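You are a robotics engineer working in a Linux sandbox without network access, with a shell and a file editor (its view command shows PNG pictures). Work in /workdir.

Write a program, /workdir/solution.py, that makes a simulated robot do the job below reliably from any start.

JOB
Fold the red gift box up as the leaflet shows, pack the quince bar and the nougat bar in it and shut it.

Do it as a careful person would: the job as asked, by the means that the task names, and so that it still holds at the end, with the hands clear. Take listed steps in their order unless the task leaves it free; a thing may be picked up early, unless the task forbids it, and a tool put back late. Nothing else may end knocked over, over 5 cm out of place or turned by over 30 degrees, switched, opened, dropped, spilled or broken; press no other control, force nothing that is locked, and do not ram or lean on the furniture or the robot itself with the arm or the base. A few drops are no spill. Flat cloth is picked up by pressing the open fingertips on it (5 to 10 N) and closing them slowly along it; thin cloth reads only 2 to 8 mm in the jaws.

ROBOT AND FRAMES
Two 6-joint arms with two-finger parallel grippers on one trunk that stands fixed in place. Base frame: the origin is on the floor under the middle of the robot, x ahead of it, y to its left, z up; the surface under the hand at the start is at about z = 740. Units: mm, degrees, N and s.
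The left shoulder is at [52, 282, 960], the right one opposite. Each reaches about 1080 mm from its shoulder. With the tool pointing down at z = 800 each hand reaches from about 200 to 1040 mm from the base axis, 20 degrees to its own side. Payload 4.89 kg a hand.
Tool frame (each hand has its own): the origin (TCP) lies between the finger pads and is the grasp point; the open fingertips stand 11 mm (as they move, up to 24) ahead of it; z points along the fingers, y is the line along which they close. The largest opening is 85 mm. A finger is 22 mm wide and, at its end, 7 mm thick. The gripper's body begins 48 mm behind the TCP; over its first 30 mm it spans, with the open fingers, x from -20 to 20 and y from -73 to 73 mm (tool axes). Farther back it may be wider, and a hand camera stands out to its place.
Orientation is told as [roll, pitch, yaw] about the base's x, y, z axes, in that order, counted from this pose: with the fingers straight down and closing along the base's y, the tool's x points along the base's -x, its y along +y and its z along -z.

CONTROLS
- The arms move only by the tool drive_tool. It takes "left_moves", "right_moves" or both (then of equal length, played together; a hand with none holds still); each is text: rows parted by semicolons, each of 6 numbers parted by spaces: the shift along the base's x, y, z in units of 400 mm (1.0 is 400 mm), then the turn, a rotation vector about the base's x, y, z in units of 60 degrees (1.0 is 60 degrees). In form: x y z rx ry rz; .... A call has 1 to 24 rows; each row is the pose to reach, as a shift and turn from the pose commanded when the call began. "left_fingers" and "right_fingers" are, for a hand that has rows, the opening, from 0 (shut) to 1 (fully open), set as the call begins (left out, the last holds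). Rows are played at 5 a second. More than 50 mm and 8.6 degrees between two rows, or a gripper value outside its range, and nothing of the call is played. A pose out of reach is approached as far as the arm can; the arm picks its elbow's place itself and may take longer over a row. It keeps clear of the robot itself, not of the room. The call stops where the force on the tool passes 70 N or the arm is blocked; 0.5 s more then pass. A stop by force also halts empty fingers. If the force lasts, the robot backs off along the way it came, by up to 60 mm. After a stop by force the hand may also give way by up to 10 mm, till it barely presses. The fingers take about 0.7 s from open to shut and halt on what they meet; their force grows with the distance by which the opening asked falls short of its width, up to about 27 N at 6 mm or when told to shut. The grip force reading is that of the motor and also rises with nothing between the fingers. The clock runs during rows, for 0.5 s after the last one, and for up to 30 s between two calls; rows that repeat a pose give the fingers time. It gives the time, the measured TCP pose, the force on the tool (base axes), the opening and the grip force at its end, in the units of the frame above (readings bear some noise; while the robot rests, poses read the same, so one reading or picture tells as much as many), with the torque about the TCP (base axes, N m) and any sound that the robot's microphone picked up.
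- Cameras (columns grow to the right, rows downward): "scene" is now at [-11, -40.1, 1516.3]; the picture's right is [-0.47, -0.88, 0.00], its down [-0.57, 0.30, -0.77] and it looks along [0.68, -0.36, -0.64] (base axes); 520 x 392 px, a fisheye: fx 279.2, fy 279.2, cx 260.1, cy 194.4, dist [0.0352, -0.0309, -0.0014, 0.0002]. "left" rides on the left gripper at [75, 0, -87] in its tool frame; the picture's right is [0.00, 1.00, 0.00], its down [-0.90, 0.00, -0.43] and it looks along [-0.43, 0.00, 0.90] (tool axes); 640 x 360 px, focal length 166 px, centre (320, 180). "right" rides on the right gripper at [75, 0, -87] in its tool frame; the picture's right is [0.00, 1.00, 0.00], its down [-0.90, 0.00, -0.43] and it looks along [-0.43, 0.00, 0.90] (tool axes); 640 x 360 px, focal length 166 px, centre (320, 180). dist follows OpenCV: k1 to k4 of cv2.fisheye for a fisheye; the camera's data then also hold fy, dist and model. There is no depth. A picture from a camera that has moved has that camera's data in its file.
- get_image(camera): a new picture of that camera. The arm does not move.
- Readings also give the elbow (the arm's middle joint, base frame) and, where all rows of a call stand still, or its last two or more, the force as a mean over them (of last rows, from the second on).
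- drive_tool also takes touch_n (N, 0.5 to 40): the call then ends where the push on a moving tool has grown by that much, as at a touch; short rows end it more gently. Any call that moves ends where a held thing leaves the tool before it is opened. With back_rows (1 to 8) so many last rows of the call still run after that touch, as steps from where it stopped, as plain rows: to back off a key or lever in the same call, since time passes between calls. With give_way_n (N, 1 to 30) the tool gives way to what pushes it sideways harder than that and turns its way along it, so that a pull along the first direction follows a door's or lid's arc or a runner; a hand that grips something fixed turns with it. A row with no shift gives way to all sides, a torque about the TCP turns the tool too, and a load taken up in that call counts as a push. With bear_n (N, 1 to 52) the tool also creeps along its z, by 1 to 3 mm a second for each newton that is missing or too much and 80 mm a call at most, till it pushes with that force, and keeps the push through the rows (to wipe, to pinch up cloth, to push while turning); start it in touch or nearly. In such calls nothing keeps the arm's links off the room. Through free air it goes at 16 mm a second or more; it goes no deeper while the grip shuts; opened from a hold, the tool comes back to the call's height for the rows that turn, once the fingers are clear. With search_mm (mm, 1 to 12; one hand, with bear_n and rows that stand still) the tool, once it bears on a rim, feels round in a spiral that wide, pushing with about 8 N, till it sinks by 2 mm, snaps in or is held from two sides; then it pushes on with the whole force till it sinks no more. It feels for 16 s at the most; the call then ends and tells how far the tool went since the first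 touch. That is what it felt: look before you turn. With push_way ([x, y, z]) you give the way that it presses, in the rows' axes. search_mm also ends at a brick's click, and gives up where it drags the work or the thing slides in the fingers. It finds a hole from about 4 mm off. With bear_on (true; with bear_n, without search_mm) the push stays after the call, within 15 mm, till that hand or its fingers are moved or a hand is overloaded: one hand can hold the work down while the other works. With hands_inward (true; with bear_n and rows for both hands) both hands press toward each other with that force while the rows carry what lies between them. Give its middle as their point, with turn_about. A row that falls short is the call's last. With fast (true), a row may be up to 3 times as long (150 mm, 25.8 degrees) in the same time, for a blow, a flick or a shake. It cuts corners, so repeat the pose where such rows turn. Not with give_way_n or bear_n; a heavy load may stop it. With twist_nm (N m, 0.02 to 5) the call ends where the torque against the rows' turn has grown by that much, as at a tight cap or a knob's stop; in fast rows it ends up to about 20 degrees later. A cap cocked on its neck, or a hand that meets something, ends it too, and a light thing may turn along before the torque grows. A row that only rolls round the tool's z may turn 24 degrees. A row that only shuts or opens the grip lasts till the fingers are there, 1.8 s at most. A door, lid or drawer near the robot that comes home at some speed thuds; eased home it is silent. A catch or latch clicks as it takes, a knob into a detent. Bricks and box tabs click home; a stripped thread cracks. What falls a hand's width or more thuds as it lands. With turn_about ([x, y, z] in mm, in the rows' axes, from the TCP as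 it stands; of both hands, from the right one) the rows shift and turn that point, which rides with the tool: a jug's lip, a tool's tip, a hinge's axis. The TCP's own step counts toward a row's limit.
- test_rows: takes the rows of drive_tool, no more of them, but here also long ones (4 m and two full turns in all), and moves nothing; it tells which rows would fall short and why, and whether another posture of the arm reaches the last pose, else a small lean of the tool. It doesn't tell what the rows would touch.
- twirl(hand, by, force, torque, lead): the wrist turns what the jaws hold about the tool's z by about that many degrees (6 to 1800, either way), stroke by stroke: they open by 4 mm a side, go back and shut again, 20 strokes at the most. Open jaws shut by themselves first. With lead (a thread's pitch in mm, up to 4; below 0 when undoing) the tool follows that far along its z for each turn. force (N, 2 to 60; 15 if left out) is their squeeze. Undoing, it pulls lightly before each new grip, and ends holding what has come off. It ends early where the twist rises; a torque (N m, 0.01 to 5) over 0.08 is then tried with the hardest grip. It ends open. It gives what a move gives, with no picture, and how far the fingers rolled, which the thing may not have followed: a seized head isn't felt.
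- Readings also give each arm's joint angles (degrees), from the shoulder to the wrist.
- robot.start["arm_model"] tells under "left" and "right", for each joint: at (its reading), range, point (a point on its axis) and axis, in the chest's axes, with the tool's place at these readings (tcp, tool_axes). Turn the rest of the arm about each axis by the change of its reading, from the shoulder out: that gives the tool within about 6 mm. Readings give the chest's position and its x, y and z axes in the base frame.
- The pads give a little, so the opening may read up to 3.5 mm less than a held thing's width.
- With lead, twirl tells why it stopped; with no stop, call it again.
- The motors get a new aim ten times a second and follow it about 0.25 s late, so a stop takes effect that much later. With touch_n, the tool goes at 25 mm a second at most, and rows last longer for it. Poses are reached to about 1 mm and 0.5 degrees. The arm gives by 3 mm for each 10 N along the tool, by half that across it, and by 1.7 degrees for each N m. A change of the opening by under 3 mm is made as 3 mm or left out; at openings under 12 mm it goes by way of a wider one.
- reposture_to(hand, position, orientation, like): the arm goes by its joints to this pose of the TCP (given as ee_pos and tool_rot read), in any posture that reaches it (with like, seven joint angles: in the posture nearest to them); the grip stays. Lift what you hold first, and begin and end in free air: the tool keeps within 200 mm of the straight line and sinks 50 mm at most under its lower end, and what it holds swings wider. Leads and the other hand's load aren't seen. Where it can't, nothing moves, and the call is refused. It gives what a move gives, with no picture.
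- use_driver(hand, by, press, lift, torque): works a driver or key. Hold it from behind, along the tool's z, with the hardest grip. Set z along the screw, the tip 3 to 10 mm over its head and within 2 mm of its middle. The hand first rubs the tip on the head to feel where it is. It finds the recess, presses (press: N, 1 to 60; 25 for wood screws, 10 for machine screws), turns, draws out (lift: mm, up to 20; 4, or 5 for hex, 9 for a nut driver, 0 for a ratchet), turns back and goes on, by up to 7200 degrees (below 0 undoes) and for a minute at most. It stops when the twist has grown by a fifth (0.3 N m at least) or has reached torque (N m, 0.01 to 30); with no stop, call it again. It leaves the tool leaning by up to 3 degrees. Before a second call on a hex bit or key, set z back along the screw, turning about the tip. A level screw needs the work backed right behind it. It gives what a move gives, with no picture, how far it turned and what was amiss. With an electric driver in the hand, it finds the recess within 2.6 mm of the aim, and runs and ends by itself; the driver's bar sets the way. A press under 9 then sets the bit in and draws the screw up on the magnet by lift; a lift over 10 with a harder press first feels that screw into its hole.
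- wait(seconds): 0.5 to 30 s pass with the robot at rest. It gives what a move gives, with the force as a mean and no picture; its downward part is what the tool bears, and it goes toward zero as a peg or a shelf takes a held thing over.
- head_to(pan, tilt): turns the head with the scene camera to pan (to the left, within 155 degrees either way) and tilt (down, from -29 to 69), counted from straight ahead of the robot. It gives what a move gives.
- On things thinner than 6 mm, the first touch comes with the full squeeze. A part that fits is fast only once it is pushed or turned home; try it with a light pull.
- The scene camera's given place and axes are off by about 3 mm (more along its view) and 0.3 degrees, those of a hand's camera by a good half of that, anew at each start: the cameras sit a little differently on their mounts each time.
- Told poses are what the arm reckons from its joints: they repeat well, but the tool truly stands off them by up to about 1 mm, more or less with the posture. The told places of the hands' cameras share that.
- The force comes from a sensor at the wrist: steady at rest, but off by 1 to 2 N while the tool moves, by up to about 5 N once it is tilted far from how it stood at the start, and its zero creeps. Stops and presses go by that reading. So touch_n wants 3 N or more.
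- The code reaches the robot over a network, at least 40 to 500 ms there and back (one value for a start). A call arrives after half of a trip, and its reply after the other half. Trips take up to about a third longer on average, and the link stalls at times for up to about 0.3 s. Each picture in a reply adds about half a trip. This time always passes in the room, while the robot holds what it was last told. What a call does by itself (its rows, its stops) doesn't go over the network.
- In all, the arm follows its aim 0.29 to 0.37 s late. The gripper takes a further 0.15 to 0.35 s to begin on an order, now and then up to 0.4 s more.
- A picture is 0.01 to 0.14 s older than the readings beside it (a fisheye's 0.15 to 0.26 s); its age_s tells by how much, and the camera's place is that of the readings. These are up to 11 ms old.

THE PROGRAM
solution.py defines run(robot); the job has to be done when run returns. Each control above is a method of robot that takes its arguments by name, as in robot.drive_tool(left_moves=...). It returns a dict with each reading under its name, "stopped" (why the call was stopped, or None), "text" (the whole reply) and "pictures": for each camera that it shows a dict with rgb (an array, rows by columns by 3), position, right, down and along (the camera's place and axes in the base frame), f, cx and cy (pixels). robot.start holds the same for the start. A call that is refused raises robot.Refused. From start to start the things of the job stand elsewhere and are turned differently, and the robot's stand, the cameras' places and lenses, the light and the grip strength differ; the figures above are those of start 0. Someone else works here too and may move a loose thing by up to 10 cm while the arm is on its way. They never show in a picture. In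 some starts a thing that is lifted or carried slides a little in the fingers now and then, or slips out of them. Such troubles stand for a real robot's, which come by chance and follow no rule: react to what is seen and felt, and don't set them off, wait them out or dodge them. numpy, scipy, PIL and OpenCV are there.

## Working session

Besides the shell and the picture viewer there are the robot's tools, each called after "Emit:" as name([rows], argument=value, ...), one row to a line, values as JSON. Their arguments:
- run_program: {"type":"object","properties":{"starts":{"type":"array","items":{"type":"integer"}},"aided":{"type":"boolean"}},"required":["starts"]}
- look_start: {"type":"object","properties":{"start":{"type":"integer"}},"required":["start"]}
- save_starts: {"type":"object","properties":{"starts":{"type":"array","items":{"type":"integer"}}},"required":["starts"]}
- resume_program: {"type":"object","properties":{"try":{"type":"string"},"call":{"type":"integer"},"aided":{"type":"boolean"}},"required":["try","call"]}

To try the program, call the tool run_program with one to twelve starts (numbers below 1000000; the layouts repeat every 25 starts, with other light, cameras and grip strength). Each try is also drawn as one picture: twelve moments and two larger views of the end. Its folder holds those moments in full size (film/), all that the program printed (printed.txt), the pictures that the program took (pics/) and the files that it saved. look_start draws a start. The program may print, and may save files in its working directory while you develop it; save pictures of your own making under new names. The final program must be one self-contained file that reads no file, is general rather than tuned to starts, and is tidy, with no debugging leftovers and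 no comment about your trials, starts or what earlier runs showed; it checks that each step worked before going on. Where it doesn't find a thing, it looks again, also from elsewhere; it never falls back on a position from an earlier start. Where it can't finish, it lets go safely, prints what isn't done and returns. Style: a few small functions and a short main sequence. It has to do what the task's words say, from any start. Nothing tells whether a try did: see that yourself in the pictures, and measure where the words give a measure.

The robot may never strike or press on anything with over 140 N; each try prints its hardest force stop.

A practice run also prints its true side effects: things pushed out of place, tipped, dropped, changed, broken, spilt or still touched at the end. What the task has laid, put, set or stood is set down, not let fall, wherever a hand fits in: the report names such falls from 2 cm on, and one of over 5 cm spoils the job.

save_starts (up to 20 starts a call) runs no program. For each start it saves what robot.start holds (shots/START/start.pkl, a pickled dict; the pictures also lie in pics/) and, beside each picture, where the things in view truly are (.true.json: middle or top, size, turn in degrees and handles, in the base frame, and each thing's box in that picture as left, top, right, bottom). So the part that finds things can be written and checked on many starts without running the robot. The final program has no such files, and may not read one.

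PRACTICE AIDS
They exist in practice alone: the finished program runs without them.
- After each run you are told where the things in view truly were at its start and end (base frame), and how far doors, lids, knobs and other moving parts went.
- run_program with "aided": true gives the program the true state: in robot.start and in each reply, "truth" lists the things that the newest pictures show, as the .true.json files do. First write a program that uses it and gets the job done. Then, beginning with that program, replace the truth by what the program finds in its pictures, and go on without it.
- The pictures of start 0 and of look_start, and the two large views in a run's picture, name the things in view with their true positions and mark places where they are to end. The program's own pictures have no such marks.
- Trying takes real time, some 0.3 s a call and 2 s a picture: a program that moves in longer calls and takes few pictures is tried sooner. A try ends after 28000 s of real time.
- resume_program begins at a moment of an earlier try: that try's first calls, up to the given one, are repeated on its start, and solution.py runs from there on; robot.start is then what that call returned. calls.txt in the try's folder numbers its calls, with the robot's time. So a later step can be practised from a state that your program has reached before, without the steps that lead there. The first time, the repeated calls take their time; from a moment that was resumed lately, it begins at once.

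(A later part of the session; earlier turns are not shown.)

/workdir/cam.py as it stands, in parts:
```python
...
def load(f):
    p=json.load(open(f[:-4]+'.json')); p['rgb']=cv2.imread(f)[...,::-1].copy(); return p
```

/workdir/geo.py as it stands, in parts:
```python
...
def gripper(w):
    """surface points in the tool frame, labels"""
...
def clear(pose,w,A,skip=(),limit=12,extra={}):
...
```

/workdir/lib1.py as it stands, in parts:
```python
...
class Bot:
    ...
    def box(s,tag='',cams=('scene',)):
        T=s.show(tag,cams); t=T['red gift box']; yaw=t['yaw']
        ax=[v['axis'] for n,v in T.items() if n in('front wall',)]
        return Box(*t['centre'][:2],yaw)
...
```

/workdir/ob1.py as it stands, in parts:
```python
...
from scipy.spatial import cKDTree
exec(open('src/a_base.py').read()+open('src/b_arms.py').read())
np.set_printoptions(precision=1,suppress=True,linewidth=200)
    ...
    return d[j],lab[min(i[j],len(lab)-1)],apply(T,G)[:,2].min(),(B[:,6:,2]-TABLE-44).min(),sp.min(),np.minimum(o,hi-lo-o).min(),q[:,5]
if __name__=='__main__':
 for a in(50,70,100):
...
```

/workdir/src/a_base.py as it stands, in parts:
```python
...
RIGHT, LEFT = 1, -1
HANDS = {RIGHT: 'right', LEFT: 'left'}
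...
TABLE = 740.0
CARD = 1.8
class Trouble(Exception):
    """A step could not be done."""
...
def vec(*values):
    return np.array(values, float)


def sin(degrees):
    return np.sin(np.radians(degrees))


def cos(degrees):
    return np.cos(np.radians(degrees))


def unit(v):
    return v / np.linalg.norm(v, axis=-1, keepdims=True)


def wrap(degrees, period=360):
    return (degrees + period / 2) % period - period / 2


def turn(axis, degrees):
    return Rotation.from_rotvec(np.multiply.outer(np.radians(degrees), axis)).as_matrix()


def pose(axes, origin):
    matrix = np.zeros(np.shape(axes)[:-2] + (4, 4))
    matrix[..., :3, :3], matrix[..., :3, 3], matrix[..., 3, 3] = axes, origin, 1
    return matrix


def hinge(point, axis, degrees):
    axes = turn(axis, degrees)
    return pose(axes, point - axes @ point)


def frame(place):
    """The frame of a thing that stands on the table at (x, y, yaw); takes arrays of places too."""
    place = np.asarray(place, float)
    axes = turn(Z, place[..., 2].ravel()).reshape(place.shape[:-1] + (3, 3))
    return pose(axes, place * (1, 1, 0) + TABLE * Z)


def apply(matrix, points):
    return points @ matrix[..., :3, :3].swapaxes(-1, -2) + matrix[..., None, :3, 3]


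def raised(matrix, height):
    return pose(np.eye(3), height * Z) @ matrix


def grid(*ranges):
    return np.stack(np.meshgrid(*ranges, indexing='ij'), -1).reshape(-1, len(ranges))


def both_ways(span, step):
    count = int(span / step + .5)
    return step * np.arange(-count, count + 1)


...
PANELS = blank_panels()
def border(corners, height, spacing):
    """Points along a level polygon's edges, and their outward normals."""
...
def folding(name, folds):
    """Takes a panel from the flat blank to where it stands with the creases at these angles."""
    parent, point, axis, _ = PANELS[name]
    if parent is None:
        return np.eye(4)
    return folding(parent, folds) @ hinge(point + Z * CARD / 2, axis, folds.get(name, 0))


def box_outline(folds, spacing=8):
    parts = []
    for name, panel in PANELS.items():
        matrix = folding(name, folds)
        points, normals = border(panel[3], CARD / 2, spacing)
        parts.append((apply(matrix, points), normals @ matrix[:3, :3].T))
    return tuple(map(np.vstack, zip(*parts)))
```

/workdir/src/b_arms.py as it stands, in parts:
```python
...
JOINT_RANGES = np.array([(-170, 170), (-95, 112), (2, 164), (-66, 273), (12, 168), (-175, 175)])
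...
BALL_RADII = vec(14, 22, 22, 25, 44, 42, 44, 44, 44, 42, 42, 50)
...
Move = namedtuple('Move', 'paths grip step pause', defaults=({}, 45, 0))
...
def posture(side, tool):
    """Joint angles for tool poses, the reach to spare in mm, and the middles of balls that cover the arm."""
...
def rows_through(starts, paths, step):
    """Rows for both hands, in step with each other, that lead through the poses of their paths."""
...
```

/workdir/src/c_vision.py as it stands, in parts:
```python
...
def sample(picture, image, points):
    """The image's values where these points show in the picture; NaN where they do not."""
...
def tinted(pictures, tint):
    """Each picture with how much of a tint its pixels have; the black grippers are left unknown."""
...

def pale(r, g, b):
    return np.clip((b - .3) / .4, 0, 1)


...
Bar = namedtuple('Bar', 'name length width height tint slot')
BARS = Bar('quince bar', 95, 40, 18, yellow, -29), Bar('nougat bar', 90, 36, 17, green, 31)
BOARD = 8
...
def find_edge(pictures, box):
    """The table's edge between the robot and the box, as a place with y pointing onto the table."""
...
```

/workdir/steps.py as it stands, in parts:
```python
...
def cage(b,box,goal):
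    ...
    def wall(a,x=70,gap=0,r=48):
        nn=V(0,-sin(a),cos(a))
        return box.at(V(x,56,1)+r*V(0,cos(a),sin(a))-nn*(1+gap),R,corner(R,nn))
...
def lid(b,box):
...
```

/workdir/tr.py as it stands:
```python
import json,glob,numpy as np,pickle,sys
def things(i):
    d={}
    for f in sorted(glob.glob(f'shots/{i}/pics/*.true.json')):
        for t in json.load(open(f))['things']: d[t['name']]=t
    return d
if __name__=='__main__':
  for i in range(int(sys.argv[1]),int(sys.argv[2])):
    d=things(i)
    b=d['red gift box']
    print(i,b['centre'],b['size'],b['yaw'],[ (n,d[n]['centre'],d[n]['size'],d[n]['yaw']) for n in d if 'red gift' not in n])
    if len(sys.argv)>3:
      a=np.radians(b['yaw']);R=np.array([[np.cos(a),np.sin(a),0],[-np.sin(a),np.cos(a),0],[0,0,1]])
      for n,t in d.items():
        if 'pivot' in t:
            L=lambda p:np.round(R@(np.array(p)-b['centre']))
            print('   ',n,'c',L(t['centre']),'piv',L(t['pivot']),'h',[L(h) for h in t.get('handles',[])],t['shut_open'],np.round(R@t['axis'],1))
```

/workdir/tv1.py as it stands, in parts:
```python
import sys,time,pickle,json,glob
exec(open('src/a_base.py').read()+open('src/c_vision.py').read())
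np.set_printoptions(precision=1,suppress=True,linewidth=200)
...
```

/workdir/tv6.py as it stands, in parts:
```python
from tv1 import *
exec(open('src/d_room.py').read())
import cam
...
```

```bash
cd /workdir && cat > src/d_room.py <<'E'

# ---------------------------------------------------------------- the room

class Room:
    """The table top and what else stands on it, from one picture, as maps of distances."""
    CELL, CORNER, SHAPE = 10, vec(100, -800), (130, 160)
    LOW, TALL = 28, 280

    def __init__(self, picture, box, edge, bars):
        cells = self.CORNER + self.CELL * grid(*map(np.arange, self.SHAPE)).reshape(*self.SHAPE, 2)
        points = np.dstack([cells, np.full(self.SHAPE, TABLE)])
        hue, card = (sample(*tinted([picture], tint)[0], points) for tint in (greenish, red))
        beyond = apply(np.linalg.inv(frame(edge)), points)[..., 1] > 0
        round_blank = self.hull((apply(frame(box), box_outline({})[0])[:, :2] - self.CORNER) / self.CELL)
        blank = ndimage.binary_dilation(ndimage.binary_dilation(round_blank) & (card > .4))
        near = ndimage.binary_dilation(round_blank, iterations=8) & ~round_blank & beyond
        bare = (np.abs(hue / np.nanmedian(hue[near]) - 1.04) < .1) & beyond
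        patches = ndimage.label(ndimage.binary_opening(bare, iterations=2))[0]
        top = self.hull(np.argwhere(np.isin(patches, patches[near & (patches > 0)]) | blank & beyond))
        things = ndimage.binary_erosion(top, iterations=2) & ~bare & ~blank
        things = ndimage.binary_opening(things, np.ones((3, 3)))
        board = np.linalg.norm(cells - np.mean(bars, 0)[:2], axis=-1) < 150
        self.maps = {'low': self.distances(things & board), 'tall': self.distances(things & ~board),
                     'rim': self.distances(beyond & ~top)}
        self.edge = edge

    def hull(self, cells):
        corners = cv2.convexHull(np.round(cells[:, ::-1]).astype(np.int32))
        return cv2.fillConvexPoly(np.zeros(self.SHAPE, np.uint8), corners, 1) > 0

    def distances(self, mask):
        mask[0, 0] = True
        return self.CELL * np.where(mask, .5 - ndimage.distance_transform_edt(mask),
                                    ndimage.distance_transform_edt(~mask) - .5)

    def distance(self, name, points):
        cells = np.moveaxis((points[..., :2] - self.CORNER) / self.CELL, -1, 0)
        return ndimage.map_coordinates(self.maps[name], cells, order=1, mode='nearest')

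    def inland(self, points):
        """How far points lie inside the table's edges."""
        edge = frame(self.edge)
        return np.minimum((points - edge[:3, 3]) @ edge[:3, 1], self.distance('rim', points))

    def gap(self, points):
        """How far points are from the other things on the table."""
        height = points[..., 2] - TABLE
        return np.minimum(np.maximum(self.distance('low', points), height - self.LOW),
                          np.maximum(self.distance('tall', points), height - self.TALL))

    def leeway(self, tools):
        """The least room in mm that the hands have at these poses: in reach, joints and clearance."""
        rooms, balls = [], []
        low, high = JOINT_RANGES.T
        for side, poses in tools.items():
            joints, spare, middles = posture(side, poses)
            travel = (joints - low) % 360
            rooms += [spare, 3 * np.minimum(travel, high - low - travel).min(-1),
                      (self.gap(middles) - BALL_RADII).min(-1), (middles[..., 2] - TABLE - BALL_RADII)[..., 4:].min(-1)]
            balls.append(middles.astype(np.float32))
        if len(balls) == 2:
            apart = np.linalg.norm(balls[0][..., :, None, :] - balls[1][..., None, :, :], axis=-1)
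            rooms.append((apart - BALL_RADII - BALL_RADII[:, None]).min((-1, -2)))
        return np.min(rooms, 0)

    def leeway_for(self, moves, places):
        """For each place of the box, the least room that the hands have in these moves."""
        stops = [{s: watch(s) for s in HANDS}]
        for move in moves:
            for i in range(max(map(len, move.paths.values()), default=0)):
                stops.append({**stops[-1], **{s: path[min(i, len(path) - 1)] for s, path in move.paths.items()}})
        tools = {s: np.array([stop[s] for stop in stops]) for s in HANDS}
        return np.array([self.leeway({s: box @ tools[s] for s in HANDS}).min() for box in frame(places)])

E
python3 - <<'E'
s=open('/workdir/src/c_vision.py').read()
s=s.replace("def pale(","def greenish(r, g, b):\n    return g / (r + .02)\n\n\ndef pale(")
open('/workdir/src/c_vision.py','w').write(s)
s=open('/workdir/src/a_base.py').read()
a=s.index("def box_outline"); 
s=s[:a]+'''BORDERS = {name: border(panel[3], CARD / 2, 8) for name, panel in PANELS.items()}


def box_outline(folds, without=()):
    """Points along the panels' edges and their normals, with the creases at these angles."""
    matrices = {name: folding(name, folds) for name in PANELS if name not in without}
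    return (np.vstack([apply(matrix, BORDERS[name][0]) for name, matrix in matrices.items()]),
            np.vstack([BORDERS[name][1] @ matrix[:3, :3].T for name, matrix in matrices.items()]))

'''
open('/workdir/src/a_base.py','w').write(s)
E
cat > src/e_moves.py <<'E'

# ---------------------------------------------------------------- motions, in the box frame

def tip(width):
    """How far the fingertips stand ahead of the grasp point at this opening."""
    return np.interp(width, [0, 25, 40, 55, 70, 85], [24, 24, 22.6, 20.2, 16.4, 11.2])


def lean(x, y, camera):
    """Axes of a hand that leans by x and y per unit of height, with its camera to the given side."""
    ahead = -unit(vec(x, y, 1))
    across = unit(camera - ahead * (camera @ ahead))
    return np.array([across, np.cross(ahead, across), ahead]).T


def tool(point, axes, pad=(0, 0, 24)):
    """The pose that puts a point of the hand, by default its shut fingertips, at the point."""
    return pose(axes, vec(*point) - axes @ vec(*pad))


def watch(side):
    """Where a hand waits, with the whole box in its camera's view."""
    return pose(lean(side * .43, -.38, vec(side * .75, -.66, 0)), (side * 114, -100, 202))


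def home(side, *via):
    return Move({side: [*via, watch(side)]}, {})


SEATS = {'wing': (120.5, 122, 15, 4.5), 'back': (152.5, 64.5, 11, 11),
         'front': (152.5, -64.5, 11, -11), 'lid': (94.5, 228.5, 11, 11)}
SEAT_PAIRS = [('wing', 'wing'), ('wing', 'front'), ('front', 'wing'), ('back', 'front'), ('front', 'back'),
              ('lid', 'front'), ('front', 'lid')]
CAGES = [{RIGHT: (right, way, way * a), LEFT: (left, -way, -way * b)}
         for (right, left), way, a, b in product(SEAT_PAIRS, (1, -1), (1, -1), (1, -1))]


def seat_pose(seat, height, out=0):
    """A shut finger that stands in, or a little out of, an inner corner of the blank's outline."""
    name, end, camera = seat
    x, y, out_x, out_y = SEATS[name]
    return tool((end * (x + out * out_x), y + out * out_y, height), lean(0, 0, camera * X))


def behind_back(angle, gap=0, base=np.eye(4)):
    """The right fingertips behind the back wall, which stands at this angle to the table."""
    slope = np.interp(angle, [45, 65, 85, 140], [2.06, 1.45, 1.35, 1])
    axes, normal = lean(slope, slope * .83, Z), vec(0, -sin(angle), cos(angle))
    point = base[:3] @ (74, 56, 1, 1) + 45 * vec(0, cos(angle), sin(angle)) - (1 + gap) * normal
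    return tool(point, axes, (11 * np.sign(axes[:, 0] @ normal), 7 * np.sign(axes[:, 1] @ normal), 24))


def way_behind(angle, base=np.eye(4)):
    """From the waiting place round the wing to behind the back wall."""
    near = behind_back(angle, 12, base)
    beside = pose(np.eye(3), (110, 15, 15)) @ near
    return [tool((200, 20, 160), lean(1, .4, vec(.3, -1, 1))), beside, near]


def raise_back(edge):
    """The open left hand rocks the blank on the table's edge, so that the right gets behind the back wall."""
    def rocked(angle):
        return edge @ hinge(0 * X, X, angle) @ np.linalg.inv(edge)

    def clamp(angle, height):
        return rocked(angle) @ tool((30, -58, height), lean(0, 0, -X), (0, 0, tip(85)))

    entry, shares = way_behind(42, rocked(42)), np.linspace(0, 1, 10)
    yield Move({RIGHT: entry[:1]}, {RIGHT: 0, LEFT: 85})
    yield Move({LEFT: [clamp(0, 60), clamp(0, 8)]})
    yield Move({LEFT: [clamp(0, -1.5)]}, step=4)
    yield Move({LEFT: [clamp(angle, -1.5) for angle in range(5, 46, 5)]}, pause=.2)
    yield Move({RIGHT: entry[1:]})
    yield Move({LEFT: [clamp(45 * (1 - t), -1.5 - 5 * t) for t in shares],
                RIGHT: [behind_back(46 + 24 * t, 0, rocked(42 * (1 - t))) for t in shares]})
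    yield Move({RIGHT: [behind_back(angle) for angle in (80, 90, 100, 110)]}, pause=4)
    yield Move({RIGHT: [behind_back(angle) for angle in (95, 80, 65)] + way_behind(60)[::-1]})
    yield Move({LEFT: [clamp(0, 10)]}, step=10)
    yield home(LEFT, clamp(0, 70))
    yield home(RIGHT)


def on_strip(side, height):
    """A shut finger on the outer side wall, which still lies flat."""
    return tool((side * 138, side * 20, height), lean(.5 if side == RIGHT else -.7, 0, side * X), (11, 0, 24))


def pin_strip(side):
    yield Move({side: [on_strip(side, 70), on_strip(side, 9)]}, {side: 0})
    yield Move({side: [on_strip(side, -7)]}, step=5)


def crease_back(now, end):
    yield from pin_strip(LEFT)
    yield Move({RIGHT: way_behind(now)}, {RIGHT: 0})
    yield Move({RIGHT: [behind_back(angle) for angle in np.linspace(now, end, 10)]}, pause=15)
    yield Move({RIGHT: [behind_back(angle) for angle in np.linspace(end, 88, 6)] + way_behind(85)[::-1]})
    yield home(RIGHT)
    yield home(LEFT, on_strip(LEFT, 70))


def under_front(angle, radius=50):
    point = 55, -56 - radius * cos(angle) - sin(angle), 1 + radius * sin(angle) - cos(angle)
    return tool(point, lean(0, -1.19, -Y), (-11, 0, 24))


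def crease_front(now, end):
    """The left fingertips lift the front wall from below the table's edge."""
    yield from pin_strip(RIGHT)
    yield Move({LEFT: [under_front(50, 130), under_front(20, 85), under_front(now - 9, 82)]}, {LEFT: 0})
    yield Move({LEFT: [under_front(now - 12)]}, step=15)
    yield Move({LEFT: [under_front(angle) for angle in np.linspace(now, end, 11)]}, pause=15)
    yield home(LEFT, *[under_front(angle) for angle in np.linspace(end, 60, 6)], under_front(50, 110))
    yield home(RIGHT, on_strip(RIGHT, 70))


def on_wall(side, height=33):
    """The fingers astride the front wall, by which a hand holds the box."""
    return tool((side * (30 + height / 2), -56, height), lean(side * .5, 0, side * X))


def take_wall(side):
    yield Move({side: [on_wall(side, 100), on_wall(side)]}, {side: 45})
    yield Move({}, {side: 0}, pause=.6)


def leave_wall(side):
    yield Move({}, {side: 45}, pause=.4)
    yield home(side, on_wall(side, 100))


EAR_PATHS = {1: np.array([(-45, 48, 1.1, 0), (0, 44, 1.1, -.1), (45, 40, .9, -.35), (90, 36, .5, -.42), (145, 36, .2, -.45)]),
             -1: np.array([(-45, 45, .3, -.3), (20, 40, .3, -.1), (90, 36, .2, 0), (145, 38, .1, 0)])}


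def fold_ear(side, wall, end):
    """A shut finger sweeps an ear of the back wall (1) or of the front wall (-1) round into the box."""
    def at(angle, height=14, out=0):
        radius, x, y = (np.interp(angle, EAR_PATHS[wall][:, 0], column) for column in EAR_PATHS[wall][:, 1:].T)
        point = side * (88.3 + (radius + out) * cos(angle)), wall * (56 - (radius + out) * sin(angle)), height
        return tool(point, lean(side * x, y, -Y))

    approach = [at(15, 110, 55), at(-45, 70, 35)] if wall > 0 else [at(-45, 90)]
    yield Move({side: approach + [at(-45)]}, {side: 0})
    yield Move({side: [at(angle) for angle in np.linspace(-45, end, 12)]}, pause=1)
    yield Move({side: [at(angle) for angle in np.linspace(end, 50, 6)] + [at(45, 85, 15)]})


def right_back(side):
    """Pushes a wing forward, which brings the back wall upright again."""
    def at(x, y, z):
        return tool((side * x, y, z), lean(side * .8, 0, -Y))

    yield Move({side: [at(175, 20, 120), at(175, 105, 110), at(105, 105, 95)]}, {side: 0})
    yield Move({side: [at(105, 54, 95)]}, step=15, pause=.4)
    yield Move({side: [at(105, 85, 95), at(175, 85, 110), at(175, 20, 120)]})


def lock_side(side):
    """Raises a side wall, turns the inner wall down over the ears and squeezes its tabs home."""
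    def rolled(angle):
        return hinge(-side * 92 * X, Y, -side * angle) @ on_wall(-side)

    def at(x, z, slope, width=0):
        axes = lean(side * slope, 0, -Y)
        return tool((side * x, -12, z), axes, (0, -width / 2 * np.sign(axes[0, 1] * side), tip(width)))

    arc = [at(90.5 + r * cos(a), r * sin(a), slope) for r, a, slope in ((100, 32, .8), (97, 50, .75), (95, 65, .65), (95, 78, .5))]
    yield Move({side: [at(232, 100, .5)]}, {side: 0})
    yield Move({side: [at(232, 70, .55), at(228, 34, .6)], -side: [rolled(6), rolled(12)]})
    yield Move({side: [at(188, 26, .75), *arc], -side: [rolled(12), rolled(4), rolled(0)]}, step=25)
    yield Move({side: [at(110, 95, .36, 50)]}, {side: 50}, pause=.4)
    yield Move({side: [at(85, 100, .36, 50), at(62, 92, .36, 50), at(50, 68, .36, 50), at(50, 45, .3, 50), at(53, 28, .1, 50)]},
               step=20)
    yield Move({side: [at(70, 22, 0, 28)]}, {side: 28}, pause=.4)
    yield Move({side: [at(88.5, 15, 0)]}, pause=.2)
    yield Move({}, {side: 0}, pause=1)
    yield Move({}, {side: 30}, pause=.4)
    yield home(side, at(88.5, 110, .2))


def over_bar(bar, height, ahead=0):
    """The fingers round a bar that lies along x, their tips at this height."""
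    return tool((ahead, 0, height), lean(-.2, 0, -X), (0, 0, tip(bar.width)))


def slot(bar):
    """Where a bar is to lie across the box."""
    return pose(turn(Z, 90), (bar.slot, 1, 0))


def put_bar(side, bar):
    yield Move({side: [slot(bar) @ over_bar(bar, *at) for at in ((115, -25), (80, 0), (24, 0))]}, step=30)
    yield Move({side: [slot(bar) @ over_bar(bar, CARD + 3)]}, step=6, pause=.2)
    yield Move({}, {side: bar.width + 7}, pause=.4)
    yield Move({side: [slot(bar) @ over_bar(bar, *at) for at in ((60, 0), (120, -25))]}, step=30)


def fold_tuck(side, end=116):
    def at(angle, x=63):
        axes = turn(X, angle) @ np.array([Z, np.cross(-side * X, Z), -side * X]).T
        return tool(vec(side * x, 56, 170.5) + turn(X, angle) @ (38 * Z), axes)

    yield Move({side: [at(0, 135), at(0)]}, {side: 50})
    yield Move({}, {side: 0}, pause=.6)
    yield Move({side: [at(angle) for angle in np.linspace(0, end, 7)]}, pause=.2)
    yield Move({side: [at(90), at(62)]})
    yield Move({}, {side: 25}, pause=.4)
    yield Move({side: [at(62, 160)]})


def fold_wing(side):
    """One finger turns the wing in, and then both squeeze it flat against the lid."""
    def at(x, y, width=55):
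        return tool((side * x, y + width / 2, 112), lean(side * 1.43, 0, side * X), (0, 0, tip(width)))

    yield Move({side: [at(175, 30), at(165, 84), at(120, 84)]}, {side: 55})
    yield Move({side: [at(120, 62), at(112, 40), at(98, 28), at(78, 24), at(54, 28)]}, step=20)
    yield Move({side: [at(54, 54.5, 0)]}, {side: 0}, pause=.8)
    yield Move({}, {side: 55}, pause=.4)
    yield home(side, at(80, 26), at(140, 26))


def shut_lid():
    """The left hand holds the box down. The right, astride lid and tuck, steers the tuck in and presses."""
    def on_rim(height):
        return tool((-87.5, -8, height), lean(-.58, 0, -X), (-11, 0, tip(50)))

    def astride(angle, tilt, width=33, lift=0):
        axes = turn(X, tilt) @ lean(0, 0, X)
        point = vec(25, 56, 61) + turn(X, angle) @ (0, 1 + lift, 80.5)
        return tool(point, axes, (0, width / 2 * np.sign(axes[1, 1]), tip(width)))

    behind = astride(0, -22, 85, 32)
    yield Move({LEFT: [on_rim(110), on_rim(72)]}, {LEFT: 50})
    yield Move({LEFT: [on_rim(56.5)]}, step=5)
    yield Move({RIGHT: [tool((40, -20, 235), lean(.1, 0, X)), raised(behind, 65), behind]}, {RIGHT: 85})
    yield Move({RIGHT: [astride(angle, -22, 85) for angle in (5, 20, 34)]}, step=20)
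    for angle, tilt, width in (40, -18, 56), (44, -2, 48), (48, 13, 40), (52, 27, 33):
        yield Move({RIGHT: [astride(angle, tilt, width)]}, {RIGHT: width}, pause=.2)
    yield Move({RIGHT: [astride(60, 35), astride(68, 43)]}, step=10, pause=.2)
    yield Move({RIGHT: [astride(71, 15), astride(75, -18)]}, step=10)
    yield Move({RIGHT: [astride(85, -15), astride(90, -15), astride(94, -15)]}, step=8, pause=5)
    yield Move({RIGHT: [raised(astride(94, -15), 60)]}, step=15)
    yield home(RIGHT)
    yield home(LEFT, on_rim(110))

E
cat > chk.py <<'E'
# offline clearance of moves against the panels
import geo,sys,numpy as np
exec(''.join(open('src/'+f).read() for f in('a_base.py','b_arms.py','c_vision.py','d_room.py','e_moves.py')))
np.set_printoptions(precision=1,suppress=True,linewidth=200)
B=frame((640,120,-110)); Bi=np.linalg.inv(B)
def trace(moves,A,which,start=None,w=None,limit=9,skip=()):
    cur={s:B@watch(s) for s in HANDS}; cur.update({s:B@p for s,p in (start or {}).items()}); W={1:85,-1:85}; W.update(w or {})
    for i,m in enumerate(moves):
        W.update(m.grip); rows=rows_through(cur,{s:[B@p for p in path] for s,path in m.paths.items()},20)
        cur={s:rows[s][-1] for s in HANDS}
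        if i not in which: continue
        a=A[which.index(i)] if isinstance(A,list) else A
        for s in m.paths:
            out=[]
            for k,T in enumerate(rows[s]):
                T=Bi@T; r=geo.clear((T[:3,3]+740*Z,T[:3,:3]),W[s],a,skip,limit)
                if r: out.append('%d/%d %s'%(k+1,len(rows[s]),r))
            print('  move',i,HANDS[s],' | '.join(out[:3]+out[3:][-2:]))
if __name__=='__main__':
    print([round(float(geo.tip(w)),1) for w in(0,25,40,55,70,85)])
    E=pose(np.eye(3),(0,-60,0))
    print('raise'); trace(raise_back(E),[{},{},{'bw':55},{'bw':55},{'bw':55}],[0,1,7,9,10])
    print('crease'); trace(crease_back(55,151),[{'bw':55}]*2+[{'bw':88}]*3,[0,2,4,5,6])
    print('front'); trace(crease_front(0,140),[{'bw':88}]*2+[{'bw':88,'fw':88}]*2,[0,2,5,6])
    A={'bw':88,'fw':88}
    for s,n in((1,'R'),(-1,'L')):
        print('take',s); trace([*take_wall(s),*leave_wall(s)],A,[0,3])
        m=[*fold_ear(s,1,152),*fold_ear(s,-1,145),*right_back(s),*lock_side(s)]
        A1={**A,'be'+n:88}; A2={**A1,'fe'+n:88}; A3={**A2,'ow'+n:90,'wt'+n:90,'iw'+n:90}
        print('ears',s); trace(m,[A,A1,A1,A2,A2,A2,A2,A3],[0,2,3,5,6,8,9,18],{-s:on_wall(-s)})
    A={'bw':88,'fw':88,**{k+n:90 for k in('be','fe','ow','wt','iw') for n in 'RL'}}
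    print('tuck'); trace([*fold_tuck(-1),*fold_wing(-1)],[A,{**A,'tuck':60},{**A,'tuck':60},{**A,'tuck':60,'wL':93}],[0,5,6,10])
    print('wingR'); trace(fold_wing(1),[{**A,'tuck':60},{**A,'tuck':60,'wR':93}],[0,4])
    print('lid'); trace(shut_lid(),{**A,'tuck':60,'wL':93,'wR':93},[0,2],limit=15)
    for bar in BARS: print('bar'); trace(put_bar(1,bar),A,[0,1,3],w={1:bar.width})
E
python3 chk.py
```

```text
[24.0, 24.0, 22.6, 20.1, 16.4, 11.0]
raise
  move 0 right 
  move 1 left 13/13 base:f+ 7, fw:f- 7, table:f+ 8
  move 7 right 1/19 bw:f+ 0, lid:k+ 1, beR:f+ 1, wR:body 1 | 2/19 bw:f+ 1, lid:f+ 1, beR:f- 0, wR:f+ 0 | 3/19 bw:f- 0, lid:f- 1, beR:f- 0, wR:f- 1 | 5/19 beR:f- 8 | 6/19 beR:f- 8
  move 9 left 
  move 10 right 
crease
  move 0 left 11/11 owL:f+ 8
  move 2 right 26/26 wR:cam 3
  move 4 right 1/22 bw:k+ 1, lid:cam 1, tuck:cam 3, beR:k+ 1, wR:k+ 1 | 2/22 bw:k+ 1, lid:cam 1, tuck:cam 2, beR:k- 1, wR:k+ 1 | 3/22 bw:f+ 1, lid:f+ 1, tuck:cam 2, beR:f+ 1, wR:k- 1 | 6/22 bw:f- 0, lid:f- 7, beR:f- 0, wR:k- 5 | 7/22 bw:f- 2, beR:f- 5
  move 5 right 
  move 6 left 
front
  move 0 right 9/13 wR:k- 6 | 10/13 wR:k- 5 | 11/13 wR:k- 5 | 13/13 owR:f- 8
  move 2 left 16/18 table:f+ -2 | 17/18 table:f+ -16 | 18/18 table:f+ -30
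  move 5 left 1/21 fw:f+ 1, feR:k- 8 | 2/21 fw:f- 1 | 3/21 fw:f+ 0 | 4/21 fw:f- 0
  move 6 right 2/13 wR:k- 8 | 3/13 wR:k- 5 | 4/13 wR:k- 6
take 1
  move 0 right 
  move 3 right 
ears 1
  move 0 right 19/19 table:f- 9
  move 2 right 1/11 base:f- 8, bw:f- 8, beR:k- 1, table:f- 8 | 2/11 base:f- 7, beR:k- 1, table:f- 8 | 3/11 base:f- 7, beR:f- 1, table:f- 8 | 6/11 beR:f+ 3, owR:f- 6, table:f- 7 | 7/11 owR:f- 7, table:f- 7
  move 3 right 
  move 5 right 1/10 fw:k- 7, feR:k- 3 | 2/10 feR:k- 1 | 3/10 feR:f- 1 | 4/10 feR:f+ 1 | 5/10 feR:f+ 2
  move 6 right 
  move 8 right 1/10 wR:f+ 1 | 2/10 wR:k+ 5 | 3/10 wR:k+ 8
  move 9 right 
  move 18 right 
take -1
  move 0 left 
  move 3 left 
ears -1
  move 0 left 19/19 table:f+ 9
  move 2 left 1/11 base:f+ 8, bw:f+ 8, beL:k+ 1, table:f+ 8 | 2/11 base:f+ 7, beL:k+ 1, table:f+ 8 | 3/11 base:f+ 7, beL:f+ 1, table:f+ 8 | 6/11 beL:f- 3, owL:f+ 7, table:f+ 7 | 7/11 owL:f+ 7, table:f+ 7
  move 3 left 
  move 5 left 1/10 fw:k+ 7, feL:k+ 3 | 2/10 feL:k+ 1 | 3/10 feL:f+ 1 | 4/10 feL:f+ 1 | 5/10 feL:f- 2
  move 6 left 
  move 8 left 1/10 wL:f- 1 | 2/10 wL:k- 5 | 3/10 wL:k- 8
  move 9 left 
  move 18 left 
tuck
  move 0 left 
  move 5 left 1/5 tuck:f- 9
  move 6 left 
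  move 10 left 1/14 wL:f- 1 | 2/14 wL:f- 1
wingR
  move 0 right 
  move 4 right 1/14 wR:f+ 0 | 2/14 wR:f+ 0
lid
  move 0 left 6/9 wL:f+ 11 | 7/9 wL:f+ 7 | 8/9 wL:f+ 7 | 9/9 feL:f- 11, beL:f+ 13, wL:f+ 10, owL:f- 8, wtL:f+ 8, iwL:f- 10
  move 2 right 14/16 tuck:f+ 9 | 15/16 tuck:f+ 2 | 16/16 tuck:f+ 1
bar
  move 0 right 
  move 1 right 1/1 base:f- 2, feL:k+ 2, owL:k+ 2, wtL:k+ 1, iwL:k+ 1, table:f+ 3
  move 3 right 
bar
  move 0 right 
  move 1 right 1/1 base:f+ 2, feR:k- 3, owR:k- 2, wtR:k- 1, iwR:k- 1, table:f+ 3
  move 3 right 
```

```bash
cd /workdir && python3 - <<'E'
s=open('src/c_vision.py').read()
s=s.replace("yellow, -29)","yellow, -27)").replace("green, 31)","green, 30)")
open('src/c_vision.py','w').write(s)
s=open('src/e_moves.py').read()
s=s.replace("over_bar(bar, CARD + 3)","over_bar(bar, CARD + 6)").replace("{side: bar.width + 7}","{side: bar.width + 6}")
s=s.replace('''def home(side, *via):
    return Move({side: [*via, watch(side)]}, {})
''','''def home(side, *via):
    return Move({side: [*via, watch(side)]})


def aside(side):
    return Move({side: [pose(np.eye(3), (side * 110, 0, 10)) @ watch(side)]})
''').replace("[24, 24, 22.6, 20.2, 16.4, 11.2]","[24, 24, 22.6, 20.1, 16.4, 11]")
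open('src/e_moves.py','w').write(s)
E
cat > src/f_plan.py <<'E'

# ---------------------------------------------------------------- where to work

INSET = 60
FOLDED_WALLS = {'front': 90, 'back': 90}
CAGE_POSES = {s: np.array([seat_pose(cage[s], 0, 1) for cage in CAGES]) for s in HANDS}


def apart(a, b):
    """How far two places are apart, in mm; a degree counts as three."""
    gap = np.subtract(a, b)
    return np.hypot(np.linalg.norm(gap[..., :2], axis=-1), 3 * wrap(gap[..., 2]))


def way(start, end):
    return np.linspace(start, (*end[:2], start[2] + wrap(end[2] - start[2])), 9)


def box_leeway(room, places, folds):
    """For each place, the room that the box has: to other things, and against tipping off the table."""
    frames = frame(places)
    gaps = room.gap(apply(frames, box_outline(folds)[0][::2])).min(-1)
    return np.minimum(gaps, room.inland(apply(frames, vec(0, 0 if folds else 55, 0)[None])[:, 0]) - 45)


def can_slide(room, start, end, folds):
    leeway = box_leeway(room, way(start, end), folds)
    return leeway.min() >= min(8, leeway[0] - 3)


def best_cage(room, start, end):
    """The finger seats that leave the most room when the blank is slid this way, and that room."""
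    tools = {s: frame(way(start, end)) @ CAGE_POSES[s][:, None] for s in HANDS}
    leeway = np.min([room.leeway(tools), *(room.inland(poses[..., :3, 3]) - 10 for poses in tools.values())], 0).min(1)
    return CAGES[np.minimum(leeway, 20).argmax()], leeway.max()


def plan_stroke(room, start, goal):
    """Where to slide the blank next, and with which seats: to the goal, or a stop from which it can get there."""
    def possible(a, b):
        return can_slide(room, a, b, {}) and best_cage(room, a, b)[1] > 5

    random = np.random.default_rng(0)
    stops = way(start, goal)[random.integers(0, 9, 500)] + random.normal(0, (50, 50, 10), (500, 3))
    stops = stops[np.argsort(np.hypot(apart(stops, start), apart(stops, goal)))]
    reachable = []
    for stop in goal, *stops:
        if possible(start, stop):
            if stop is goal or possible(stop, goal):
                return stop, best_cage(room, start, stop)[0]
            reachable.append(stop)
    if not reachable:
        raise Trouble('the hands cannot reach round the blank')
    stop = min(reachable, key=lambda place: apart(place, goal))
    return stop, best_cage(room, start, stop)[0]


def plan_station(room, box):
    """The place at the table's edge, with the front wall over it, that leaves the most room for both walls."""
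    spots = apply(frame(room.edge), grid(both_ways(500, 10), [INSET], [0]))
    places = spots * (1, 1, 0) + room.edge[2] * Z
    moves = [*raise_back(pose(np.eye(3), -INSET * Y)), *crease_back(55, 151), *crease_front(0, 140), *take_wall(LEFT)]
    leeway = np.min([room.leeway_for(moves, places), box_leeway(room, places, {}) - 5,
                     [best_cage(room, place, place)[1] for place in places]], 0)
    return places[np.argmax(np.minimum(leeway, 30) - .02 * apart(places, box))]


def plan_bench(room, box, holder, moves):
    """The nearest place on the table with room for these moves, to which the holding hand can draw the box."""
    places = box + grid(both_ways(210, 30), both_ways(210, 30), both_ways(48, 12))
    places = places[(box_leeway(room, places, FOLDED_WALLS) > 15) & (room.inland(frame(places)[:, :3, 3]) > 95)]
    merit = np.minimum(room.leeway_for(moves, places), 25) - .03 * apart(places, box)
    for place in places[np.argsort(-merit)]:
        if can_slide(room, box, place, FOLDED_WALLS) and room.leeway_for(take_wall(holder), way(box, place)).min() > 0:
            return place
    return box

E
cat > tp1.py <<'E'
import sys,time,pickle
exec(''.join(open('src/'+f).read() for f in('a_base.py','b_arms.py','c_vision.py','d_room.py','e_moves.py','f_plan.py')))
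np.set_printoptions(precision=0,suppress=True,linewidth=200)
from tr import things
def true_place(T):
    b=T['red gift box']; return vec(*b['centre'][:2],b['yaw'])
def room_of(i):
    P=pickle.load(open(f'shots/{i}/start.pkl','rb'))['pictures']; T=things(i); b=true_place(T); e,q=find_edge([P['scene']],b)
    pic=dict(P['scene']); R=Room(pic,b,e,[vec(*T[bar.name]['centre'][:2],T[bar.name]['yaw']) for bar in BARS])
    # drop the left gripper's shadow: keep only the largest tall patch
    m=R.maps['tall']<0; cells=R.CORNER+R.CELL*grid(*map(np.arange,R.SHAPE)).reshape(*R.SHAPE,2)
    inl=(cells-e[:2])@frame(e)[:2,1]; m&=inl>400
    l,n=ndimage.label(m); m=l==1+np.argmax([(l==k+1).sum() for k in range(n)]); R.maps['tall']=R.distances(m)
    return R,b
def why(room,moves,place):
    stops=[{s:watch(s) for s in HANDS}]; idx=[-1]
    for k,move in enumerate(moves):
        for i in range(max(map(len,move.paths.values()),default=0)):
            stops.append({**stops[-1],**{s:path[min(i,len(path)-1)] for s,path in move.paths.items()}}); idx.append(k)
    out=[]; B={}; low,high=JOINT_RANGES.T
    for s in HANDS:
        q,sp,B[s]=posture(s,frame(place)@np.array([t[s] for t in stops])); tr=(q-low)%360
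        for n,a in(('reach',sp[:,None]),('joint',3*np.minimum(tr,high-low-tr)),('gap',room.gap(B[s])-BALL_RADII),('table',(B[s][...,2]-TABLE-BALL_RADII)[:,4:])):
            i,j=np.unravel_index(a.argmin(),a.shape); out.append((round(a.min()),HANDS[s][0]+n+str(j),idx[i]))
    a=np.linalg.norm(B[1][:,:,None]-B[-1][:,None],axis=-1)-BALL_RADII-BALL_RADII[:,None]; i,j,k=np.unravel_index(a.argmin(),a.shape); out.append((round(a.min()),'pair%d-%d'%(j,k),idx[i]))
    return sorted(out)[:3]
if __name__=='__main__':
  SM=[*raise_back(pose(np.eye(3),-INSET*Y)),*crease_back(55,151),*crease_front(0,140),*take_wall(LEFT)]
  for i in range(25):
    R,b=room_of(i); t0=time.time(); st=plan_station(R,b)
    print(i,b,'st',st,why(R,SM,st),'blank',box_leeway(R,st[None],{}),'cage %.0f'%best_cage(R,st,st)[1],round(time.time()-t0,1))
E
python3 tp1.py
```

```text
0 [ 759.   97. -157.] st [ 701.  205. -135.] [(18, 'ltable0', 20), (22, 'rgap7', 14), (28, 'rtable0', 13)] blank [70.] cage 69 0.6
1 [731. 124. -25.] st [ 718.  278. -135.] [(17, 'rgap7', 13), (18, 'ltable0', 20), (18, 'rtable3', 13)] blank [70.] cage 67 0.6
2 [ 707.   56. -102.] st [ 694.  189. -135.] [(18, 'ltable0', 20), (22, 'rgap7', 14), (28, 'rtable0', 13)] blank [70.] cage 72 0.6
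3 [ 691.   93. -160.] st [ 710.  203. -135.] [(18, 'ltable0', 20), (19, 'rgap7', 14), (28, 'rtable0', 13)] blank [70.] cage 59 0.5
4 [ 801.  239. -172.] st [ 671.  236. -134.] [(-4, 'rgap7', 13), (18, 'ltable0', 20), (24, 'rtable3', 13)] blank [4.] cage 20 0.5
5 [775. 216. -46.] st [664.  39. -90.] [(-5, 'rreach0', 13), (-1, 'rgap0', 13), (6, 'rjoint2', 13)] blank [-17.] cage -10 0.5
6 [681. -30. -64.] st [ 706.  125. -135.] [(18, 'ltable0', 20), (20, 'rgap4', 13), (26, 'rjoint4', 4)] blank [70.] cage 41 0.5
7 [ 769.  100. -149.] st [ 723.  142. -135.] [(15, 'rgap4', 13), (18, 'ltable0', 20), (27, 'rjoint4', 4)] blank [70.] cage 30 0.5
8 [692.  79. -53.] st [ 757.  317. -135.] [(9, 'lreach0', 11), (10, 'rgap7', 14), (15, 'rtable3', 13)] blank [61.] cage 34 0.5
9 [820. 145. -12.] st [ 754.  314. -135.] [(13, 'lreach0', 11), (16, 'rgap7', 14), (16, 'rtable3', 13)] blank [62.] cage 36 0.5
10 [ 775.  -39. -139.] st [ 671.   91. -135.] [(15, 'rgap4', 13), (18, 'ltable0', 20), (26, 'rjoint4', 4)] blank [61.] cage 57 0.5
11 [ 703.  223. -128.] st [ 714.  344. -135.] [(6, 'rgap7', 13), (12, 'rtable3', 13), (18, 'ltable0', 20)] blank [62.] cage 52 0.5
12 [ 773.   22. -134.] st [ 692.  116. -135.] [(15, 'rgap4', 13), (18, 'ltable0', 20), (26, 'rjoint4', 4)] blank [25.] cage 51 0.5
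13 [ 764.   14. -177.] st [ 721.  218. -135.] [(18, 'ltable0', 20), (23, 'rgap7', 14), (28, 'rtable3', 13)] blank [64.] cage 53 0.5
14 [780. 149.  63.] st [ 754.  325. -135.] [(10, 'lreach0', 11), (10, 'rgap7', 13), (15, 'rtable3', 13)] blank [70.] cage 34 0.5
15 [ 726.  197. -105.] st [ 676.  241. -135.] [(18, 'ltable0', 20), (22, 'rtable3', 13), (25, 'rgap7', 13)] blank [70.] cage 85 0.6
16 [664. 102. -21.] st [ 691.  260. -135.] [(18, 'ltable0', 20), (20, 'rtable3', 13), (21, 'rgap7', 14)] blank [70.] cage 85 0.6
17 [ 747.  171. -156.] st [ 681.  324. -135.] [(8, 'rgap7', 13), (12, 'rtable3', 13), (18, 'ltable0', 20)] blank [60.] cage 75 0.6
18 [ 803.  122. -137.] st [ 715.  211. -135.] [(1, 'rgap7', 13), (18, 'ltable0', 20), (28, 'rtable0', 13)] blank [58.] cage 55 0.6
19 [722. 109. 150.] st [ 707.  264. -135.] [(18, 'ltable0', 20), (19, 'rgap7', 13), (19, 'rtable3', 13)] blank [70.] cage 76 0.6
20 [ 724.  121. -117.] st [ 719.  274. -135.] [(16, 'rgap7', 14), (18, 'ltable0', 20), (19, 'rtable3', 13)] blank [70.] cage 65 0.6
21 [ 698.   91. -123.] st [ 730.  286. -135.] [(16, 'rgap7', 13), (18, 'ltable0', 20), (18, 'rtable3', 13)] blank [64.] cage 56 0.6
22 [ 790.   65. -139.] st [ 736.  224. -135.] [(18, 'ltable0', 20), (18, 'rgap7', 14), (27, 'rtable3', 13)] blank [64.] cage 38 0.6
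23 [ 743.  113. -158.] st [ 736.  295. -135.] [(15, 'rgap7', 13), (18, 'ltable0', 20), (18, 'rtable3', 13)] blank [62.] cage 52 0.6
24 [778.  44. -23.] st [ 663.  154. -135.] [(10, 'rgap4', 14), (18, 'ltable0', 20), (27, 'rjoint4', 4)] blank [70.] cage 57 0.5
```

```bash
cd /workdir && cat > ob2.py <<'E'
from tp1 import *
import geo
G,lab=geo.gripper(0); G=G[::2]; lab=lab[::2]
def push(a,az,el,roll,x,r=45):
    R=lean(cos(az)*cos(el)/sin(el),sin(az)*cos(el)/sin(el),Z)@turn(Z,roll); n=vec(0,-sin(a),cos(a))
    pad=vec(11*np.sign(R[:,0]@n),7*np.sign(R[:,1]@n),24)
    return pose(R,vec(x,56,1)+r*vec(0,cos(a),sin(a))-n-R@pad)
def pen(T,a):
    W=apply(T,G)-(0,56,1); u=W@vec(0,cos(a),sin(a)); d=W@vec(0,-sin(a),cos(a)); x=W[:,0]
    xm=np.interp(u,[0,42,57,63,83,109,146,165,220],[140,140,116,90,116,134.5,134.5,82,78])+4
    m=(x<xm)&(u>0)&(u<223); j=np.argmax(np.where(m,d,-99)); return d[j],lab[j]
RS={i:room_of(i) for i in(2,4,5,8,11,18,7)}
ST={i:plan_station(*RS[i]) for i in RS}; ST[5]=vec(662,75,-90)
for a in(55,70,100):
  res=[]
  for az,el,roll,x in product(range(20,56,5),range(22,42,3),range(-120,61,30),(74,80)):
    T=push(a,az,el,roll,x); p,l=pen(T,a)
    if p>3: continue
    L=[float(RS[i][0].leeway({1:frame(ST[i])@T})) for i in RS]
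    res.append((sorted(L)[1],az,el,roll,x,p,l,np.array(L)))
  print(a)
  for r in sorted(res,key=lambda r:-r[0])[:6]: print('  ',*[round(v) if isinstance(v,float) else v for v in r])
E
python3 ob2.py
```

```text
55
   16 50 28 0 80 0 f- [  44.1   16.1 -588.    40.1   34.1   16.6   29.6]
   16 55 28 0 80 0 cam [  44.1   16.1 -588.    37.9   44.1   25.2   38. ]
   10 45 25 0 80 0 f- [  32.9    9.8 -588.    18.1   21.6    9.8   19.6]
   10 50 25 0 80 0 f- [  37.8    9.8 -588.    32.2   35.6   15.    27.9]
   10 55 25 0 74 1 cam [  37.8    9.8 -588.    33.4   37.8   29.8   37.8]
   10 55 25 0 80 -1 f- [  37.8    9.8 -588.    34.    37.8   24.    36.6]
70
   35 40 37 0 80 1 f- [67.8 34.7 34.7 67.8 67.7 39.8 39.8]
   35 45 37 0 80 3 cam [67.8 34.7 24.9 67.8 67.8 39.8 39.8]
   35 50 37 0 80 2 cam [67.8 34.7  5.4 67.8 67.8 39.8 39.8]
   31 20 34 0 80 3 f- [40.9 30.8 30.8 35.7 34.3 34.  34. ]
   31 25 34 0 80 2 f- [45.9 30.8 30.8 39.1 37.3 34.  34. ]
   31 30 34 0 80 2 f- [52.3 30.8 30.8 43.5 41.2 34.  34. ]
100
   51 55 34 30 74 -1 f- [66.8 50.6  0.6 67.3 74.1 51.9 60.6]
   49 50 40 30 74 -1 f- [87.7 48.5 34.5 76.3 71.8 61.  62.1]
   47 55 34 30 80 -1 f- [66.7 47.1  2.4 71.4 73.9 50.6 54.8]
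   47 50 37 30 74 -1 f- [78.6 46.8 26.9 78.7 69.1 55.9 58.2]
   45 50 34 30 74 -1 f- [69.5 45.2 19.2 77.1 65.7 50.6 54.6]
   45 55 31 30 74 -1 f- [  57.7   45.1 -588.    62.7   65.4   48.5   57. ]
```

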